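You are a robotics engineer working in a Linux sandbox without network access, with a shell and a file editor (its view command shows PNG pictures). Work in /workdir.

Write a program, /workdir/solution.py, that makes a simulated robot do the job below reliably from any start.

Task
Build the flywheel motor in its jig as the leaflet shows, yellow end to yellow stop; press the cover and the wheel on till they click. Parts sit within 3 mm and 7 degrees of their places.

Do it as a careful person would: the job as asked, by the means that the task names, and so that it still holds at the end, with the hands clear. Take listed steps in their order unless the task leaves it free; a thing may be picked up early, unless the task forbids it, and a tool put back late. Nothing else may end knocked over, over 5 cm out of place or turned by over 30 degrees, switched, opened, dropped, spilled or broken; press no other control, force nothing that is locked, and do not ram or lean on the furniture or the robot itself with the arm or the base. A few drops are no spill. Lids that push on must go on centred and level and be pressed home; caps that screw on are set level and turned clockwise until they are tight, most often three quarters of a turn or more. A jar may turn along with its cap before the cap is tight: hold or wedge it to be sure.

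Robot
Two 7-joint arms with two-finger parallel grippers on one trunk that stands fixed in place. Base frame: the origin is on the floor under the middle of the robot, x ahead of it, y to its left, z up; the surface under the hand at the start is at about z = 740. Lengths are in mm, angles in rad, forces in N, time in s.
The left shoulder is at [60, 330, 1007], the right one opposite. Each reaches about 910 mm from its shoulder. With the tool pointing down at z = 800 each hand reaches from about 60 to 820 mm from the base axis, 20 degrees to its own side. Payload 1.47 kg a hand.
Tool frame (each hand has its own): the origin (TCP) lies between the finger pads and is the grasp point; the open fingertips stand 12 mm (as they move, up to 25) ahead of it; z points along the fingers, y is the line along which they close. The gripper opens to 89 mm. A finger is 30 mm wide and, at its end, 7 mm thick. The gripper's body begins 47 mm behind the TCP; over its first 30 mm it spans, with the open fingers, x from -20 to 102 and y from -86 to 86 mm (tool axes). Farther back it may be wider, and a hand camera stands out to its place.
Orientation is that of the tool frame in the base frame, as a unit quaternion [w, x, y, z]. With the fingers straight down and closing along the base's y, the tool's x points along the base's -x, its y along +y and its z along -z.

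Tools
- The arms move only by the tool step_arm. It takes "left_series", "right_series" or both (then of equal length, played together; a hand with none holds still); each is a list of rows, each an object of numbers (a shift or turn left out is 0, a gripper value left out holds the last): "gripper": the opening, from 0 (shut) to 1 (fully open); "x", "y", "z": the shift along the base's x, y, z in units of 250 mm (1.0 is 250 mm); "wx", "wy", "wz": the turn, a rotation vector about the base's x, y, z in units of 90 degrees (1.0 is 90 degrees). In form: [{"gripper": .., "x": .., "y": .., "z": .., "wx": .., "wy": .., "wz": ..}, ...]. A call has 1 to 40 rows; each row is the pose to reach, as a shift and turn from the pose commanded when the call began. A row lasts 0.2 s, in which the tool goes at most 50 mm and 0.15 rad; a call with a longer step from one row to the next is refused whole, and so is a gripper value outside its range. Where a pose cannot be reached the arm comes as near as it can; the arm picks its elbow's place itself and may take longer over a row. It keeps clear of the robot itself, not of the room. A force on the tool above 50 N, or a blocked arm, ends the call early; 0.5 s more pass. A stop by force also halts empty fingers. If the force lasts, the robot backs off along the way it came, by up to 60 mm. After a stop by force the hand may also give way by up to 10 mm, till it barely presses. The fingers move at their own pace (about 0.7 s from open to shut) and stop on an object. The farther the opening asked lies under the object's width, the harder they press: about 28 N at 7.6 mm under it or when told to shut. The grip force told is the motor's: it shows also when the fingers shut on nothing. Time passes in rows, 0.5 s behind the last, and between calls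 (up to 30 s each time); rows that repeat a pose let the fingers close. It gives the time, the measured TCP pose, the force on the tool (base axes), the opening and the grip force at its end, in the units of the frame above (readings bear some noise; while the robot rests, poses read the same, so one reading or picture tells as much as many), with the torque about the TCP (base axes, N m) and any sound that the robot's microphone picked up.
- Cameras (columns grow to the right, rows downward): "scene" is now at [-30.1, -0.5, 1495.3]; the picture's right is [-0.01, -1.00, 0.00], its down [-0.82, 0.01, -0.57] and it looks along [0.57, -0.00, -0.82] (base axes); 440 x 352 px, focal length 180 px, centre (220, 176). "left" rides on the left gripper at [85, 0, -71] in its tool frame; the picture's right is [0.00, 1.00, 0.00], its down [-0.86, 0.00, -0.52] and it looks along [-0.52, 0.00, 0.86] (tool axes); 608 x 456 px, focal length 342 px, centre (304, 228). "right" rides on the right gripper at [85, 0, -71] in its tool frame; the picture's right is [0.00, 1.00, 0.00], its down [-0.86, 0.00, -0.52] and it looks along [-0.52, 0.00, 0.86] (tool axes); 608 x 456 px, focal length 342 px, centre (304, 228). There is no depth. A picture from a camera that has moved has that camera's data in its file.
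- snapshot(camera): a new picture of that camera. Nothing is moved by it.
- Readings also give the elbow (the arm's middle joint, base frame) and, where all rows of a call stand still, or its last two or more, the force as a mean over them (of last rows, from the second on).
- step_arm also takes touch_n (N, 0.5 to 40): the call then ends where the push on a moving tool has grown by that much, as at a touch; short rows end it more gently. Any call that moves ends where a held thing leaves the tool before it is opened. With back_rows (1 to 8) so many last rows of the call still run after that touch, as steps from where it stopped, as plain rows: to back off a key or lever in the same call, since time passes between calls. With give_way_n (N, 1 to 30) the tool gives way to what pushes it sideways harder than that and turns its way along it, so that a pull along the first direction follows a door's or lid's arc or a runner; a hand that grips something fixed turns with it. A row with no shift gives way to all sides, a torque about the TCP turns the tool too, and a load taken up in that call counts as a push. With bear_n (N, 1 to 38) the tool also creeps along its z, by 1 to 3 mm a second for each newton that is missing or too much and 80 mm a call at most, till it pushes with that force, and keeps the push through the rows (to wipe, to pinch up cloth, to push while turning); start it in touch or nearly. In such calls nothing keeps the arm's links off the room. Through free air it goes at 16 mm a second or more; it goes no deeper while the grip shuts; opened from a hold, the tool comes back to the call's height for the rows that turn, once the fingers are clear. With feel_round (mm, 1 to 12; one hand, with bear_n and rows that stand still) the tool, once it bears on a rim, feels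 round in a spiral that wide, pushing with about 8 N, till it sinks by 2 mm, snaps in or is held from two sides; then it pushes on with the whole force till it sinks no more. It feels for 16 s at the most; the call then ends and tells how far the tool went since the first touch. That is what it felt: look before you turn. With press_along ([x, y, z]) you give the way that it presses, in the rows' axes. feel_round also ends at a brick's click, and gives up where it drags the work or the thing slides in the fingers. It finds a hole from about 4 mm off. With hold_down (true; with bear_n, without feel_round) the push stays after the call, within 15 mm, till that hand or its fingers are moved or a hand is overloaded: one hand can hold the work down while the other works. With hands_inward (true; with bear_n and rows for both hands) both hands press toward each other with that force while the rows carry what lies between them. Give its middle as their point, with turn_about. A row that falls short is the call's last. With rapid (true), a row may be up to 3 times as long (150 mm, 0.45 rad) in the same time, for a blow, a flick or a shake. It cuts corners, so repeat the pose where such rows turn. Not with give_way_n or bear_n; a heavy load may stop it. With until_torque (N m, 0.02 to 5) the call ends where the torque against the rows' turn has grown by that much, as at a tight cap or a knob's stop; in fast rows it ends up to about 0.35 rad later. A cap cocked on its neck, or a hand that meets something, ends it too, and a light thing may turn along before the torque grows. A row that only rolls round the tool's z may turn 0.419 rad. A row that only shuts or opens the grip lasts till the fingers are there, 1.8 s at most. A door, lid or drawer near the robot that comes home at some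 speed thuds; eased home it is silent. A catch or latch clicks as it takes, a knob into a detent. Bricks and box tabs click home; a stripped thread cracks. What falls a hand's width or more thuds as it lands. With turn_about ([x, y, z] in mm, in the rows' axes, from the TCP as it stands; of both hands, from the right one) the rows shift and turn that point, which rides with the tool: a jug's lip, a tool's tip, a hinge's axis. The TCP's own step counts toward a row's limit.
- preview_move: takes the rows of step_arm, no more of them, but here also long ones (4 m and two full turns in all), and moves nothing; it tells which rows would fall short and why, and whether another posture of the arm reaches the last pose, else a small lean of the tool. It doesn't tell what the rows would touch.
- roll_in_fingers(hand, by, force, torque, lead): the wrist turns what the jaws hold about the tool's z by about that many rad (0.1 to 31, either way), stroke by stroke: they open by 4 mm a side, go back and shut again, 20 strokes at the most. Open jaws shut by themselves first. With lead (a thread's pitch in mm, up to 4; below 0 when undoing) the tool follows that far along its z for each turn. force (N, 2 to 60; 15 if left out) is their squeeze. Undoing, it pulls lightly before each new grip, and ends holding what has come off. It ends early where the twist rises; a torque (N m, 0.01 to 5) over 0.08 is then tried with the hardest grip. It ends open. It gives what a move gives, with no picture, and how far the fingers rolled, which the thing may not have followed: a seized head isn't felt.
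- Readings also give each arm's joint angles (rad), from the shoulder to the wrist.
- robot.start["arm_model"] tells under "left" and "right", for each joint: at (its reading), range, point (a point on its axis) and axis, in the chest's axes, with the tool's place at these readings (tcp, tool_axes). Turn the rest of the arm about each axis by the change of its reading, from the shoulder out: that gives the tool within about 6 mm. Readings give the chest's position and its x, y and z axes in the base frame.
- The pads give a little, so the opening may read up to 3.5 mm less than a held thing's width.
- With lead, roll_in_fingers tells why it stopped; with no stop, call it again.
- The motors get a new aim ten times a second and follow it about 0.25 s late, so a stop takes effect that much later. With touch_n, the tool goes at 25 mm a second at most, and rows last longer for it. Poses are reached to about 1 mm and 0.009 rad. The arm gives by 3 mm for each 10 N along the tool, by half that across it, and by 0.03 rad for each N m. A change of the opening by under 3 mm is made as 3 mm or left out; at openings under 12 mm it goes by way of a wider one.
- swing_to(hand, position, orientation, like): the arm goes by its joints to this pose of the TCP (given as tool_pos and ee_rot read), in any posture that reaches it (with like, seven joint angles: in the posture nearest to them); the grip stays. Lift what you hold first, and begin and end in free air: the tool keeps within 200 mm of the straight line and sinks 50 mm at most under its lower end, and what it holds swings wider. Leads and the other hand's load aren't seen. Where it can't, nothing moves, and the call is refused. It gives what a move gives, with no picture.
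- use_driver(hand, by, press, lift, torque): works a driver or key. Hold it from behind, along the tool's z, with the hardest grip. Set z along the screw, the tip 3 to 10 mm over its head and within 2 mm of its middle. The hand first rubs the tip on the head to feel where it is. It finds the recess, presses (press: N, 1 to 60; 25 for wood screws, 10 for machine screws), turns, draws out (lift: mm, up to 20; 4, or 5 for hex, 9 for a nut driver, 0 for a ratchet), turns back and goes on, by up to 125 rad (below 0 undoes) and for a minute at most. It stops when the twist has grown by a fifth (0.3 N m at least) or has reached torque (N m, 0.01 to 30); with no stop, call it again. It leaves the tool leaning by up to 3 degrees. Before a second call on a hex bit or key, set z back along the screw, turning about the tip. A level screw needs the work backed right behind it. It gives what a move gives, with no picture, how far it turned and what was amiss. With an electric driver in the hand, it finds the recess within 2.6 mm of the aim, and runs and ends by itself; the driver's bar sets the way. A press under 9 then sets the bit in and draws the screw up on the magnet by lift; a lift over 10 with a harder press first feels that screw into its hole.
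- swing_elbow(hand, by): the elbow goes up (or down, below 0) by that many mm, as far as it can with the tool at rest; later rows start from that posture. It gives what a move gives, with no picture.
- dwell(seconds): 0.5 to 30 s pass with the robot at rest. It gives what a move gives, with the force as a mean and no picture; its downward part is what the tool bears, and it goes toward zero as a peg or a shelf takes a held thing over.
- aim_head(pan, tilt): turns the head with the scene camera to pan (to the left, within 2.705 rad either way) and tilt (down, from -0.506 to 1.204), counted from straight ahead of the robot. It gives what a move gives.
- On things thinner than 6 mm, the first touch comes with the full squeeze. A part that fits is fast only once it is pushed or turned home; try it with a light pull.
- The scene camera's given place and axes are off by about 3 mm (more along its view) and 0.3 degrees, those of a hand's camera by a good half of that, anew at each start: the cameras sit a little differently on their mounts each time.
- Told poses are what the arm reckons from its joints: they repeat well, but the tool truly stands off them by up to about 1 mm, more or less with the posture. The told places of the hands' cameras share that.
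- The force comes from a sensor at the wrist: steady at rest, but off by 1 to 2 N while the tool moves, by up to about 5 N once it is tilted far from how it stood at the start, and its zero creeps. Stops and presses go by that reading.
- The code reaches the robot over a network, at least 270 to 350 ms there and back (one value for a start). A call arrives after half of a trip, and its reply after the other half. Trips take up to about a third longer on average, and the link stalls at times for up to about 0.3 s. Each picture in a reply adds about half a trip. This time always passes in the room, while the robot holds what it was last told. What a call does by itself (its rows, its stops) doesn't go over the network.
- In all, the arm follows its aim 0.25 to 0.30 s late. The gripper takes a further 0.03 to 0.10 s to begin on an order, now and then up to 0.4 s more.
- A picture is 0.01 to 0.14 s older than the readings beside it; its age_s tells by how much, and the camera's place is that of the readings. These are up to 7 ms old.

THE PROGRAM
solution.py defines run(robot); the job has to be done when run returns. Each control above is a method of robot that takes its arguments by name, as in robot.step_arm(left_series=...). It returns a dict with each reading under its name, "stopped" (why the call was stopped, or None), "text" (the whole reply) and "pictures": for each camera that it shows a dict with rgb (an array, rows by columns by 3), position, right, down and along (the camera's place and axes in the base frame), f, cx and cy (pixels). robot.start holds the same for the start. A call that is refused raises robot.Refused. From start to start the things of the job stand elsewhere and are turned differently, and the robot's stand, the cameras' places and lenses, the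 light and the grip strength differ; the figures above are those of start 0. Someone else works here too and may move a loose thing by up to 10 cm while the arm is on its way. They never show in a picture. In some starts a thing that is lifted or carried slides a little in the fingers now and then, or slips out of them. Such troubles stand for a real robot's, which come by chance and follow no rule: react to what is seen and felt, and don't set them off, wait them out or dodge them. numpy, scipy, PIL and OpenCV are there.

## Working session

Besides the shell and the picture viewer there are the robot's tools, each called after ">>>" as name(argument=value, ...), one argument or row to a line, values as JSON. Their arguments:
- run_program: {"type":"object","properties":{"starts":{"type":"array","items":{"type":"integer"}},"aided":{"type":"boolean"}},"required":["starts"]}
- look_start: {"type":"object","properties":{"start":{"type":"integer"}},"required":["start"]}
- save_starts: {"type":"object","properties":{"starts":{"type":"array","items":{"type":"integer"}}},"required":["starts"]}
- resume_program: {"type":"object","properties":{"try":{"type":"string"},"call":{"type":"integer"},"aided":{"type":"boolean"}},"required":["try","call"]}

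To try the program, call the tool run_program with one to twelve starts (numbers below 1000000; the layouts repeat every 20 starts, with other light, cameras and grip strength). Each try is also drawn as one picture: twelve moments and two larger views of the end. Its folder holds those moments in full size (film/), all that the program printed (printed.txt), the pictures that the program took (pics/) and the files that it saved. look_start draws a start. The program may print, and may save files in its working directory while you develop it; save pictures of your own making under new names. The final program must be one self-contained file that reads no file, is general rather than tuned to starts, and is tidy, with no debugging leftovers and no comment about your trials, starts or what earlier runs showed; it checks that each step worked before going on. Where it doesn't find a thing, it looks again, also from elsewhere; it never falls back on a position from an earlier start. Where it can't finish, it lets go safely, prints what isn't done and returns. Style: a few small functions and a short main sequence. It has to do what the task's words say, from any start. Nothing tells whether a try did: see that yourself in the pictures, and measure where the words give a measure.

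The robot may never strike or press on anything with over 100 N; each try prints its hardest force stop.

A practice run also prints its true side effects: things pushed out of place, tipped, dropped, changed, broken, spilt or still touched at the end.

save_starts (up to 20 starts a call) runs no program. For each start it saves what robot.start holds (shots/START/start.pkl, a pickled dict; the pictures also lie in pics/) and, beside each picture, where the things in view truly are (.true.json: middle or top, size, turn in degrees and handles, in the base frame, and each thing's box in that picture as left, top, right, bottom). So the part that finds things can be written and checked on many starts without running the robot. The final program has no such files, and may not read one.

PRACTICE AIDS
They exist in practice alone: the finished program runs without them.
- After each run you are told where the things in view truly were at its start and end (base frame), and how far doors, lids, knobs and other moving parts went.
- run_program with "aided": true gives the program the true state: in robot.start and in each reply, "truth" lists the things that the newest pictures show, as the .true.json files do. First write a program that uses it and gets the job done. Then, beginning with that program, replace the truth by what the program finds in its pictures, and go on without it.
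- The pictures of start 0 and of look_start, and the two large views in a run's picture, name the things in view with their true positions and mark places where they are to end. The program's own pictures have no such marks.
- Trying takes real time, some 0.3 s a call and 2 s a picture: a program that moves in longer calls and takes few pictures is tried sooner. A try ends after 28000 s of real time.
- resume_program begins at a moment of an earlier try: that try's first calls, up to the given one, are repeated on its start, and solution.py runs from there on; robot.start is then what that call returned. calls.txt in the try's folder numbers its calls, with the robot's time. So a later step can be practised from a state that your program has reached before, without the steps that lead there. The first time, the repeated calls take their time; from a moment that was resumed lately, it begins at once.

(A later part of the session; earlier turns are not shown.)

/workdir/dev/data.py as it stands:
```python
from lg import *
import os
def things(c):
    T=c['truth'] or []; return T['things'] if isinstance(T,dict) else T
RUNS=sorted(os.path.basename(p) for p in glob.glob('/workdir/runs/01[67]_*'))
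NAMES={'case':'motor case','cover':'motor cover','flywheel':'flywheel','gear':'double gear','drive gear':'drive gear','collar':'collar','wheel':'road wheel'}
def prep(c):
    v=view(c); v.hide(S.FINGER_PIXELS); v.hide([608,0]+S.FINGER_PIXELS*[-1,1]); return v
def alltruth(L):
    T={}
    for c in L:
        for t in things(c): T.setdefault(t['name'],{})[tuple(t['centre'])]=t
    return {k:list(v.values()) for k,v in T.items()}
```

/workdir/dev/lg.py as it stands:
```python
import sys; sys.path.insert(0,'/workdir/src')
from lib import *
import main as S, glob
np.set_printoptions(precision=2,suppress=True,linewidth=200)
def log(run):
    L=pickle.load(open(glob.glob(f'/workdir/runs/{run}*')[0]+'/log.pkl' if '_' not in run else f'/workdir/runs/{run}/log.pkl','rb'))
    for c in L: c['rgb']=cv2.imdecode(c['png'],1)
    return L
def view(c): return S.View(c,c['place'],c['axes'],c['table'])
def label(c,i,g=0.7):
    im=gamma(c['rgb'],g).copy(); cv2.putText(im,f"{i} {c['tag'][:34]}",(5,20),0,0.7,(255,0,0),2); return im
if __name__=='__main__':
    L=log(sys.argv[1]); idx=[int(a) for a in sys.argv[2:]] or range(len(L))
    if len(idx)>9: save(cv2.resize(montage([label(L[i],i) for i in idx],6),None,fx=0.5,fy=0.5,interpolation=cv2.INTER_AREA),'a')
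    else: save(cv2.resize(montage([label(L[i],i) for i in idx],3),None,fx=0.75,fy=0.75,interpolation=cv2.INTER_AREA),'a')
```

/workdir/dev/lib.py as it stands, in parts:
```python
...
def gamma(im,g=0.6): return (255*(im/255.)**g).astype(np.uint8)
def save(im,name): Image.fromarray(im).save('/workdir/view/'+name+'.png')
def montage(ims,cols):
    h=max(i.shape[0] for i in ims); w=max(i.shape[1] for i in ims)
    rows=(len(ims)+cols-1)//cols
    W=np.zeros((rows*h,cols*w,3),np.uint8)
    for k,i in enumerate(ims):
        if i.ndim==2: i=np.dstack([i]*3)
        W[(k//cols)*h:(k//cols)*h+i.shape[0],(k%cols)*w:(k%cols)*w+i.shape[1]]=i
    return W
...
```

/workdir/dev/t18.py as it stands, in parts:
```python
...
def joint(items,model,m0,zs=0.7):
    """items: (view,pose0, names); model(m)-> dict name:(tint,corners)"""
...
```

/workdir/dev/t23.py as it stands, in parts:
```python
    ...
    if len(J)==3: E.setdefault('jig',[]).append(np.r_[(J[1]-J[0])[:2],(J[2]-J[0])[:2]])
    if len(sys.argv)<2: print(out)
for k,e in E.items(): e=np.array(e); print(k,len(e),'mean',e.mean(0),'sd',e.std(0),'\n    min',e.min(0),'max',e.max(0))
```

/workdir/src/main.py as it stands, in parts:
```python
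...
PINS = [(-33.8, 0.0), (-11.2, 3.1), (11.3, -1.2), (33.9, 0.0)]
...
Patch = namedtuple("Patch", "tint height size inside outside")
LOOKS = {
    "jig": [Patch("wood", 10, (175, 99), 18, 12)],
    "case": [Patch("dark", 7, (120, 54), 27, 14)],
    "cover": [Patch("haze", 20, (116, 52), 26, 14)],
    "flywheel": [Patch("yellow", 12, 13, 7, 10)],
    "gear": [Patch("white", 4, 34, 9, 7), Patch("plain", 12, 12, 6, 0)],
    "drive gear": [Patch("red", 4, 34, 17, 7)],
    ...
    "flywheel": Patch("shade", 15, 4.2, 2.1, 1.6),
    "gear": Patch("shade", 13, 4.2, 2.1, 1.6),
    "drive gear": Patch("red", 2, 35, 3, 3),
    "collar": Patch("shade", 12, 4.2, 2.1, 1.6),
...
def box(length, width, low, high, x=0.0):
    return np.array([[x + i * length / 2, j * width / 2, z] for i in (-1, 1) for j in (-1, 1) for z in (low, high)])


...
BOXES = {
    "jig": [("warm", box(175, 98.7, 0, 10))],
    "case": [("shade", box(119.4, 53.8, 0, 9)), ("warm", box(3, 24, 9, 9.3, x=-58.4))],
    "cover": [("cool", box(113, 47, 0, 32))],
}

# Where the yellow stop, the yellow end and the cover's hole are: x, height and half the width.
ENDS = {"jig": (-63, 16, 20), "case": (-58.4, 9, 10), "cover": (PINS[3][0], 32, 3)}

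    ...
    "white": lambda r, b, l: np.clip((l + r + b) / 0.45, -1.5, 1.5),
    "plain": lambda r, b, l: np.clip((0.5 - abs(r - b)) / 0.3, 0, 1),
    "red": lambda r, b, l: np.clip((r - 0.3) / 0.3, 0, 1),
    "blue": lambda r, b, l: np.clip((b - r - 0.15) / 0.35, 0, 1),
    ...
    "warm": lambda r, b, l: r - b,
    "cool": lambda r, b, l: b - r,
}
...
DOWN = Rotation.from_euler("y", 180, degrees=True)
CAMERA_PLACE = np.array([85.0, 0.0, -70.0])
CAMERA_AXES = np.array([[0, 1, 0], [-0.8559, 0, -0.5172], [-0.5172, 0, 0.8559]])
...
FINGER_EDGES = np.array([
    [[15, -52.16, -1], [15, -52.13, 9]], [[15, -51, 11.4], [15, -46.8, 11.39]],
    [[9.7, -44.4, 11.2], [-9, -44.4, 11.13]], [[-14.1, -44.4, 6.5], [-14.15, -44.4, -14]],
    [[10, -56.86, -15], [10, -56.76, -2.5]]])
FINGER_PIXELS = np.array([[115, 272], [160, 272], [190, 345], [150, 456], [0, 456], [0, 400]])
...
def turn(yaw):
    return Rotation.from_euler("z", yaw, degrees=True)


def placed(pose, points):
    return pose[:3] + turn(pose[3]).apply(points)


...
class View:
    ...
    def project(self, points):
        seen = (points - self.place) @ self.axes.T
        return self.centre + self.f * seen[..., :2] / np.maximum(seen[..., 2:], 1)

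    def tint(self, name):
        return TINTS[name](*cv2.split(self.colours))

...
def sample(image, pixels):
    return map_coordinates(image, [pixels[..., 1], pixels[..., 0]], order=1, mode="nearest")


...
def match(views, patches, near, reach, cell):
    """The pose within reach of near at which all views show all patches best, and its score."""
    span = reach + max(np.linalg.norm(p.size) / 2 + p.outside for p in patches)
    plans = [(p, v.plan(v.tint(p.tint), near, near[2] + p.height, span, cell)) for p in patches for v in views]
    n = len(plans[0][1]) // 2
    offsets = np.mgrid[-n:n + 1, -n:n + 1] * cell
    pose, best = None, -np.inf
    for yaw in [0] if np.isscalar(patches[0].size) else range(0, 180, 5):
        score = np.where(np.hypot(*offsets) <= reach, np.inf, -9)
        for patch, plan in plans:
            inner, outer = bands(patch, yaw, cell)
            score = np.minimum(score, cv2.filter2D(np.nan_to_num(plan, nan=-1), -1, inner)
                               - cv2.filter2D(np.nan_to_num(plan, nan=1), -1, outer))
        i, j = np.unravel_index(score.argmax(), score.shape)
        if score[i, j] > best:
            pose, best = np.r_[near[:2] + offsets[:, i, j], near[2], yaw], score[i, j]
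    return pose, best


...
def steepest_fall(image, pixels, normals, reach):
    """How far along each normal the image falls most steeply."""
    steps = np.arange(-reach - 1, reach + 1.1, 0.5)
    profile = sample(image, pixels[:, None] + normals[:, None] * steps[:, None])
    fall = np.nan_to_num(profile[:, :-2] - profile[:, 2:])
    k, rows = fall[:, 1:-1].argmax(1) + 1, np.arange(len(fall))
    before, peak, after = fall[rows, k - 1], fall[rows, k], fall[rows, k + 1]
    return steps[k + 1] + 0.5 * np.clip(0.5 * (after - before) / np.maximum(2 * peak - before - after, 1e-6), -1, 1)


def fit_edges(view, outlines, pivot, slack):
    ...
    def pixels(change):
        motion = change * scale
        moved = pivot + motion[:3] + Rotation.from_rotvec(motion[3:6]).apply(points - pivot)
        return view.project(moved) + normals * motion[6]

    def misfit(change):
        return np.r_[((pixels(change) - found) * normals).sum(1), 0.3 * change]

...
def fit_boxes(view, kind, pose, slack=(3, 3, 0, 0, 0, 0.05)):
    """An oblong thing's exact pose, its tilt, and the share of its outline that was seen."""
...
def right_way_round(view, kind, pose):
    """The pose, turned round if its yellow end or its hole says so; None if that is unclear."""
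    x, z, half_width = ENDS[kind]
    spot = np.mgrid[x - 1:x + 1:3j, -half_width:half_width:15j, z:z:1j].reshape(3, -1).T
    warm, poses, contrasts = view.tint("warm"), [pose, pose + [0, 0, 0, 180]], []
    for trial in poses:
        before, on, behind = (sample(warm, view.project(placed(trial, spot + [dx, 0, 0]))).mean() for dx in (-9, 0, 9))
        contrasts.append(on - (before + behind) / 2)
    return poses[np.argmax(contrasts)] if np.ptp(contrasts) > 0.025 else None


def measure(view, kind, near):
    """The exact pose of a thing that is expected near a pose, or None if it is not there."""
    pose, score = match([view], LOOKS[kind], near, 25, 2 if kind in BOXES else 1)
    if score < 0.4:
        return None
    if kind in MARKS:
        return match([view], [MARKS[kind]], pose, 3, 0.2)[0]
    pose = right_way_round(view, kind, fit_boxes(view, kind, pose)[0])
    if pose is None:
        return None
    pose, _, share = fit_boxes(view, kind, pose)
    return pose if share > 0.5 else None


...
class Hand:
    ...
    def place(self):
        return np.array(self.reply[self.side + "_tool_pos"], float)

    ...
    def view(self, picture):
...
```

View /workdir/view/a.png

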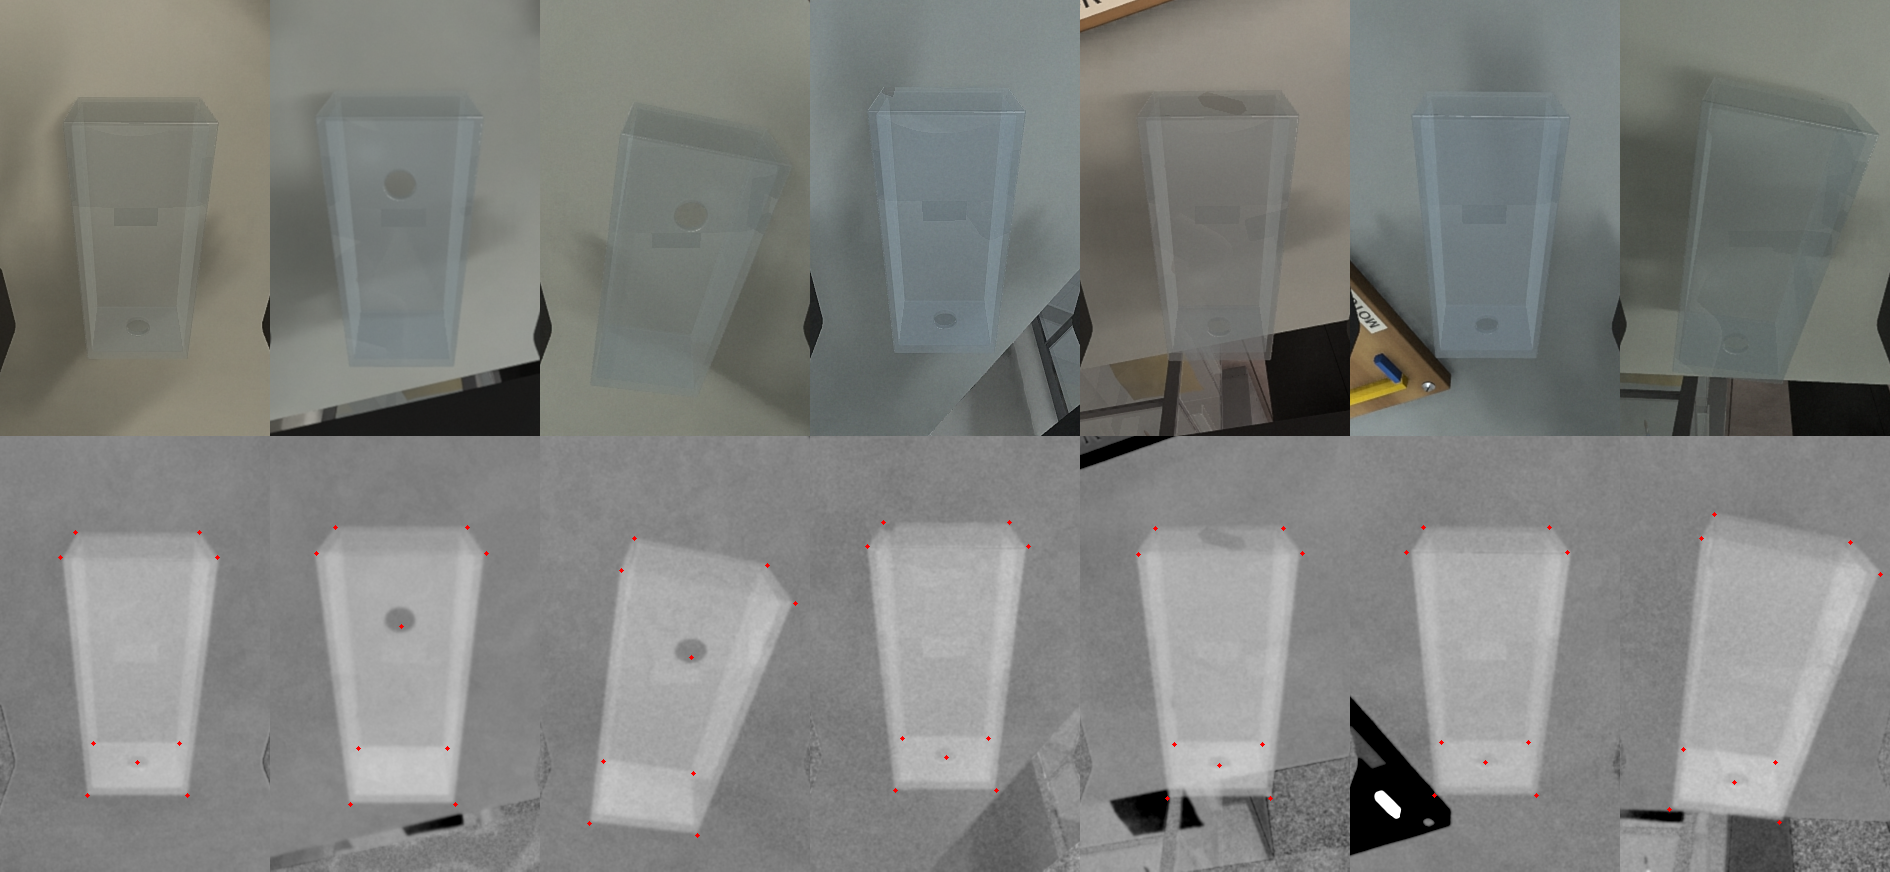

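```bash
cd /workdir; cp src/main.py src/main_v1.py; python - <<'E'
s=open('src/main.py').read()
def rep(a,b,n=1):
    global s
    assert s.count(a)>=1,a
    s=s.replace(a,b)
rep('''    "cover": [Patch("haze", 20, (116, 52), 26, 14)],
    "flywheel": [Patch("yellow", 12, 13, 7, 10)],''','''    "tray": [Patch("green", 4, 190, 95, 0)],
    "cover": [Patch("haze", 24, (120, 52), 26, 14)],
    "flywheel": [Patch("brass", 12, 13, 7, 10), Patch("steel", 7, 34, 8, 0)],''')
rep('''Patch("plain", 12, 12, 6, 0)''','''Patch("steel", 12, 12, 6, 0)''')
rep('''    "plain": lambda r, b, l: np.clip((0.5 - abs(r - b)) / 0.3, 0, 1),
''','''    "brass": lambda r, b, l: np.clip(np.minimum((r - b - 0.08) / 0.3, (0.6 - r) / 0.15), 0, 1),
    "steel": lambda r, b, l: np.clip(np.minimum((0.5 - abs(r - b)) / 0.3, (l + 1.1) / 0.4), 0, 1),
    "green": lambda r, b, l: np.clip(-np.maximum(r, b) / 0.1, 0, 1),
''')
rep('''    "cool": lambda r, b, l: b - r,''','''    "cool": lambda r, b, l: np.clip(b - r, -0.05, 0.3),''')
rep("CAMERA_PLACE = np.array([85.0, 0.0, -70.0])","CAMERA_PLACE = np.array([85.0, 0.0, -71.0])")
rep('''    [[15, -52.16, -1], [15, -52.13, 9]], [[15, -51, 11.4], [15, -46.8, 11.39]],
    [[9.7, -44.4, 11.2], [-9, -44.4, 11.13]], [[-14.1, -44.4, 6.5], [-14.15, -44.4, -14]],
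    [[10, -56.86, -15], [10, -56.76, -2.5]]])''','''    [[15, -52.16, -2], [15, -52.13, 8]], [[15, -51, 10.4], [15, -46.8, 10.39]],
    [[9.7, -44.4, 10.2], [-9, -44.4, 10.13]], [[-14.1, -44.4, 5.5], [-14.15, -44.4, -15]],
    [[10, -56.86, -16], [10, -56.76, -3.5]]])''')
rep('''order=1, mode="nearest")''','''order=1, cval=np.nan)''')
rep('''        i, j = np.unravel_index(score.argmax(), score.shape)
        if score[i, j] > best:
            pose, best = np.r_[near[:2] + offsets[:, i, j], near[2], yaw], score[i, j]
''','''        if score.max() > best:
            best = score.max()
            _, hills = cv2.connectedComponents(np.uint8(score > best - 0.08))
            pose = np.r_[near[:2] + offsets[:, hills == hills.flat[score.argmax()]].mean(1), near[2], yaw]
''')
rep('''    """How far along each normal the image falls most steeply."""''','''    """How far along each normal the image falls most steeply; NaN where it does not fall."""''')
rep('''    return steps[k + 1] + 0.5 * np.clip(0.5 * (after - before) / np.maximum(2 * peak - before - after, 1e-6), -1, 1)''',
'''    between = np.clip(0.5 * (after - before) / np.maximum(2 * peak - before - after, 1e-6), -1, 1)
    return np.where(peak > 0, steps[k + 1] + 0.5 * between, np.nan)''')
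rep('''np.r_[((pixels(change) - found) * normals).sum(1), 0.3 * change]''','''np.r_[np.nan_to_num(((pixels(change) - found) * normals).sum(1), nan=9), 0.3 * change]''')
open('src/main.py','w').write(s)
E
cd dev; sed -i "/^S.TINTS/d; /^S.LOOKS/d" t22.py t23.py; sed -i 's/^DZ=.*/DZ=1/; s/if len(sys.argv)<2: print(out)/pass/' t23.py; python t23.py
cat > t25.py <<'E'
from data import *
from t18 import joint
items=[]
for r in RUNS[:12]:
    c=[c for c in log(r) if c['tag']=='hover motor cover'][0]; v=view(c); v.place[2]+=1; t=[t for t in things(c) if t['name']=='motor cover'][0]
    items.append((v,np.r_[t['centre'][:2],740,t['yaw']],['c']))
P,m=joint(items,lambda m:dict(c=('cool',S.box(m[0],m[1],0,m[2]))),np.array([113,47,31.]),zs=0.3)
for (v,_,_),p in zip(items,P):
    out=[]
    for x in (34,-34):
      for z in (30.5,):
        q,sc=S.match([v],[S.Patch('warm',z,10,5,4)],np.r_[S.placed(p,[x,0,0])],3,0.3); out+=[S.turn(-p[3]).apply(q[:3]-p[:3])[:2],round(sc,3)]
    print(np.round(S.turn(-p[3]).apply(v.place-p[:3])[0]),*out)
E
python t25.py
```

```text
016_start100 cover NONE (array([530., 206., 740., 125.]), np.float64(0.9299265742301941))
016_start103 cover NONE (array([515.22, 162.35, 740.  ,  65.  ]), np.float64(0.8592395782470703))
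016_start105 cover NONE (array([425.11, 250.33, 740.  , 145.  ]), np.float64(0.902077853679657))
016_start106 cover NONE (array([404.67,  97.33, 740.  , 115.  ]), np.float64(0.9087369441986084))
016_start107 cover NONE (array([357.3, 202.1, 740. , 110. ]), np.float64(0.8477060198783875))
016_start108 cover NONE (array([458.62,  42.  , 740.  , 165.  ]), np.float64(0.9902616143226624))
016_start109 cover NONE (array([425.36,  40.48, 740.  ,  75.  ]), np.float64(0.8707076907157898))
017_start110 cover NONE (array([431.14,   6.9 , 740.  ,  65.  ]), np.float64(0.892631471157074))
017_start111 cover NONE (array([425., 167., 740., 155.]), np.float64(0.9414934515953064))
017_start113 cover NONE (array([592.2, 320.6, 740. ,  55. ]), np.float64(0.9293704032897949))
017_start115 cover NONE (array([498.44,  78.96, 740.  ,  50.  ]), np.float64(0.8633018732070923))
017_start116 cover NONE (array([459.9, 225.2, 740. ,  75. ]), np.float64(0.8530028462409973))
017_start117 cover NONE (array([434.67,  68.33, 740.  , 120.  ]), np.float64(0.880742073059082))
017_start119 cover NONE (array([423.86,  58.62, 740.  ,  70.  ]), np.float64(0.872478187084198))
case 19 mean [-0.2  -0.1  -0.02  0.7   0.72  0.12 -0.01] sd [0.56 0.68 0.26 0.07 0.08 1.47 1.29] 
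    min [-1.2  -1.69 -0.51  0.53  0.55 -2.26 -2.31] max [0.7  0.75 0.42 0.83 0.85 3.12 2.61]
flywheel 16 mean [ 0.19  0.29  0.    0.89  1.11 -0.16  0.41] sd [0.61 0.51 0.   0.02 0.07 0.68 0.48] 
    min [-1.1  -0.38  0.    0.84  0.95 -1.4  -0.15] max [1.23 1.37 0.   0.91 1.19 1.33 1.07]
gear 17 mean [ 0.47  0.07  0.    0.95  0.95  0.6  -0.03] sd [0.45 0.46 0.   0.02 0.05 0.48 0.52] 
    min [-0.69 -0.64  0.    0.92  0.81 -0.57 -0.76] max [1.18 1.43 0.   0.98 1.02 1.43 1.5 ]
drive gear 17 mean [ 0.56  0.21  0.    0.87  0.76 -0.55  0.38] sd [0.48 0.45 0.   0.02 0.02 0.5  0.47] 
    min [-0.79 -0.38  0.    0.84  0.72 -1.8  -0.25] max [1.29 1.01 0.   0.89 0.79 0.33 1.29]
collar 17 mean [-0.02  0.09  0.    0.77  0.82  0.09  0.2 ] sd [0.53 0.57 0.   0.02 0.05 0.62 0.56] 
    min [-0.7  -0.6   0.    0.72  0.69 -0.92 -0.5 ] max [1.05 1.55 0.   0.79 0.9  1.5  1.5 ]
wheel 17 mean [-0.15  0.13  0.    0.9   0.53 -0.22  0.11] sd [0.48 0.54 0.   0.01 0.05 0.46 0.56] 
    min [-1.2  -0.89  0.    0.88  0.44 -1.4  -0.89] max [0.81 1.35 0.   0.92 0.64 0.69 1.28]
jig 17 mean [0.4  0.95 0.47 0.97] sd [0.42 0.36 0.62 0.83] 
    min [-0.14  0.2  -0.64 -0.39] max [1.18 1.68 1.87 2.28]
cover 6 mean [ 2.73 -0.12  0.06  0.92  0.77  6.14  0.73] sd [  4.37   0.44 103.74   0.05   0.15   1.07   0.9 ] 
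    min [  -0.91   -0.67 -179.41    0.86    0.55    4.48   -0.73] max [  9.85   0.46 179.94   1.01   0.93   7.38   1.85]
[534.03 200.58 740.54 122.76] d [ 0.03 -0.42  0.54 -0.24] c 0.90
[541.26 279.19 739.34   7.95] d [ 1.26  0.19 -0.66 -0.05] c 0.84
[400.65  77.41 739.81 -21.04] d [ 0.65  0.41 -0.19 -0.04] c 0.95
[512.61 153.86 740.06  64.61] d [-0.39 -0.14  0.06  0.61] c 0.92
[ 474.59  317.34  739.98 -150.83] d [-0.41 -0.66 -0.02  0.17] c 0.86
[429.37 247.36 740.25 142.76] d [ 0.37 -0.64  0.25 -0.24] c 0.77
[407.58  92.01 739.95 115.8 ] d [ 0.58  0.01 -0.05 -0.2 ] c 0.79
[359.72 197.06 739.74 109.09] d [ 0.72 -0.94 -0.26  0.09] c 0.55
[465.14  40.04 740.03 164.53] d [1.14 0.04 0.03 0.53] c 0.78
[426.6   33.39 739.82  77.42] d [-0.4  -0.61 -0.18  0.42] c 0.50
[428.11   0.87 740.14  63.65] d [-0.89 -0.13  0.14 -0.35] c 0.78
[430.56 164.66 740.04 156.48] d [ 0.56 -0.34  0.04  0.48] c 0.68
model [112.01  46.55  32.94]
-87.0 [34. -0.] 0.016 [-34.   0.] 0.002
85.0 [34.  0.] 0.059 [-34.  -0.] 0.004
84.0 [34. -0.] 0.06 [-34.   0.] 0.001
-87.0 [34.  0.] 0.015 [-34.  -0.] 0.004
87.0 [34.  0.] 0.056 [-34.  -0.] -0.0
-84.0 [34.  0.] 0.016 [-34.  -0.] 0.001
-84.0 [34. -0.] 0.015 [-34.   0.] 0.002
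-85.0 [34.  0.] 0.012 [-34.  -0.] 0.003
-84.0 [34.  0.] 0.017 [-34.  -0.] 0.002
-80.0 [34. -0.] 0.016 [-34.   0.] 0.004
-84.0 [34. -0.] 0.014 [-34.   0.] 0.002
-84.0 [34. -0.] 0.019 [-34.   0.] 0.002
```

```bash
cd /workdir; python - <<'E'
s=open('src/main.py').read()
def rep(a,b,n=1):
    global s
    assert s.count(a)>=1,a
    s=s.replace(a,b)
rep('Patch("haze", 24,','Patch("haze", 29,')
rep("np.uint8(score > best - 0.08)","np.uint8(score >= best - 0.08 * abs(best))")
rep('''# Where the yellow stop, the yellow end and the cover's hole are: x, height and half the width.
ENDS = {"jig": (-63, 16, 20), "case": (-58.4, 9, 10), "cover": (PINS[3][0], 32, 3)}''',
'''# What tells the two ends apart (the yellow stop, the yellow end, the hole), and its x.
ENDS = {
    "jig": (Patch("warm", 17, 5, 3, 4), -63.5),
    "case": (Patch("warm", 9, 4, 2, 3), -58.3),
    "cover": (Patch("warm", 31, 10, 5, 4), PINS[3][0]),
}''')
a=s.index("    x, z, half_width = ENDS[kind]"); b=s.index("def measure(")
s=s[:a]+'''    (patch, x), poses = ENDS[kind], [pose, pose + [0, 0, 0, 180]]
    contrasts = [match([view], [patch], placed(trial, [x, 0, 0]), 2, 0.5)[1] for trial in poses]
    return poses[np.argmax(contrasts)] if np.ptp(contrasts) > 0.006 else None


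'''+s[b:]
rep('("warm", box(3, 24, 9, 9.3, x=-58.4))','("warm", box(3.8, 24.4, 9, 9.2, x=-58.3))')
rep('"cover": [("cool", box(113, 47, 0, 32))]','"cover": [("cool", box(112.6, 46.8, 0, 32))]')
rep('"gear": Patch("shade", 13,','"gear": Patch("shade", 13.4,')
rep('"drive gear": Patch("red", 2, 35','"drive gear": Patch("red", 2.7, 35')
open('src/main.py','w').write(s)
E
cd dev; sed -i 's/^DZ=1/DZ=1/' t23.py; python t23.py; sed -i 's/S.box(m\[0\],m\[1\],0,m\[2\])/S.box(m[0],m[1],0,32)/' t25.py; python t25.py | tail -13
```

```text
016_start104 case NONE (array([594.44, 217.11, 740.  ,   0.  ]), np.float64(0.7634042501449585))
016_start109 cover NONE (array([426.,  34., 740.,  75.]), np.float64(0.8863198757171631))
case 18 mean [-0.38 -0.04  0.    0.7   0.65  0.13  0.11] sd [0.57 0.66 0.27 0.07 0.12 1.4  1.14] 
    min [-1.39 -1.58 -0.55  0.53  0.37 -1.87 -1.78] max [0.71 0.8  0.48 0.83 0.87 2.67 2.33]
cover 19 mean [-0.08 -0.02  0.05  0.9   0.76  0.65  0.16] sd [0.5  0.46 0.31 0.04 0.08 1.2  0.6 ] 
    min [-1.01 -1.02 -0.34  0.84  0.62 -3.34 -1.08] max [0.91 0.77 0.62 1.   0.94 1.98 1.06]
flywheel 16 mean [ 0.2   0.28  0.    0.89  1.11 -0.18  0.4 ] sd [0.61 0.51 0.   0.02 0.07 0.7  0.45] 
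    min [-1.1  -0.4   0.    0.84  0.95 -1.4  -0.08] max [1.24 1.32 0.   0.91 1.19 1.08 1.25]
gear 17 mean [ 0.16  0.08  0.    0.95  0.95  0.62 -0.05] sd [0.45 0.45 0.   0.02 0.05 0.48 0.5 ] 
    min [-0.98 -0.64  0.    0.92  0.81 -0.52 -0.76] max [0.89 1.4  0.   0.98 1.02 1.36 1.43]
drive gear 17 mean [ 0.11  0.2   0.    0.87  0.76 -0.59  0.38] sd [0.48 0.45 0.   0.02 0.02 0.51 0.45] 
    min [-1.24 -0.4   0.    0.84  0.71 -2.   -0.09] max [0.83 1.01 0.   0.89 0.78 0.2  1.2 ]
collar 17 mean [-0.03  0.07  0.    0.77  0.82  0.21  0.18] sd [0.54 0.56 0.   0.02 0.05 0.61 0.57] 
    min [-0.72 -0.62  0.    0.72  0.69 -0.78 -0.5 ] max [1.04 1.52 0.   0.79 0.9  1.5  1.5 ]
wheel 17 mean [-0.17  0.15  0.    0.9   0.53 -0.21  0.12] sd [0.49 0.54 0.   0.01 0.05 0.47 0.57] 
    min [-1.23 -0.86  0.    0.88  0.45 -1.29 -0.85] max [0.8  1.36 0.   0.92 0.64 0.62 1.38]
jig 17 mean [0.4  0.95 0.47 0.97] sd [0.42 0.36 0.62 0.83] 
    min [-0.14  0.2  -0.64 -0.39] max [1.18 1.68 1.87 2.28]
model [109.45  45.48  31.  ]
-85.0 [33.43 -0.08] 0.016 [-31.86  -0.88] 0.002
83.0 [33.59 -0.07] 0.057 [-32.87   2.36] 0.004
82.0 [33.67  0.03] 0.057 [-34.82  -2.89] 0.0
-85.0 [32.87 -0.07] 0.014 [-31.73   0.62] 0.004
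85.0 [33.46 -0.09] 0.053 [-36.97  -0.4 ] 0.0
-82.0 [33.16  0.2 ] 0.015 [-36.78  -0.48] 0.001
-82.0 [33.22  0.1 ] 0.015 [-33.4    1.86] 0.002
-83.0 [33.3  -0.61] 0.011 [-35.47  -0.37] 0.003
-82.0 [33.8   0.21] 0.016 [-31.41  -1.27] 0.002
-78.0 [32.75 -0.91] 0.015 [-32.91   2.7 ] 0.006
-82.0 [33.35  0.24] 0.014 [-31.55   0.42] 0.002
-82.0 [33.99 -0.32] 0.018 [-35.92   1.05] 0.002
```

```bash
cd /workdir/dev; cat >> data.py <<'E'
def overlay(c,v,kind,pose,s=2,g=0.7,tint=None):
    im=c['rgb'] if tint is None else np.dstack([np.uint8(np.clip(128+np.nan_to_num(v.tint(tint[0]))*tint[1],0,255))]*3)
    im=gamma(cv2.resize(im,None,fx=s,fy=s,interpolation=cv2.INTER_CUBIC),g)
    for t,b in S.BOXES[kind]:
        h=cv2.convexHull(np.float32(v.project(S.placed(pose,b))))
        cv2.polylines(im,[np.round(((h+0.5)*s-0.5)*16).astype(np.int32)],True,(255,0,0),1,cv2.LINE_AA,4)
    return im
E
cat > t26.py <<'E'
from data import *
ims=[]
for r,kind in (('016_start104','case'),('016_start109','cover'),('017_start111','case'),('016_start105','case')):
    c=[c for c in log(r) if c['tag']=='hover '+NAMES[kind]][0]; v=view(c); v.place[2]+=1; t=[t for t in things(c) if t['name']==NAMES[kind]][0]
    p,_=S.match([v],S.LOOKS[kind],np.r_[t['centre'][:2],740],25,2); q,_,sh=S.fit_boxes(v,kind,p); w=S.right_way_round(v,kind,q); print(t['centre'],t['yaw'],p,q,sh,w)
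    if w is not None: q,_,sh=S.fit_boxes(v,kind,w); print(q,sh)
    ims.append(overlay(c,v,kind,q,tint=('cool',600) if kind=='cover' else None)[100:800,380:840])
save(montage(ims,4),'a')
E
python t26.py
```

```text
[594.0, 216.0, 755.0] -1.0 [594.8 217.2 740.    0. ] [594.84 216.29 740.    -1.21] 0.583756345177665 [594.84 216.29 740.    -1.21]
[594.84 216.28 740.    -1.21] 0.5786802030456852
[427.0, 34.0, 756.0] 77.0 [426.18  34.   740.    75.  ] [426.42  33.92 740.    77.57] 0.5172413793103449 [426.42  33.92 740.    77.57]
[426.41  33.92 740.    77.58] 0.4975369458128079
[452.0, 329.0, 755.0] 6.0 [453.4 329.5 740.    5. ] [452.96 330.68 740.     6.12] 0.5625 [452.96 330.68 740.     6.12]
[452.97 330.69 740.     6.11] 0.5572916666666666
[584.0, 415.0, 755.0] -34.0 [584.5 415.1 740.  145. ] [583.85 414.22 740.   145.51] 0.6777251184834123 [583.85 414.22 740.   325.51]
[583.85 414.19 740.   325.45] 0.6858638743455497
```

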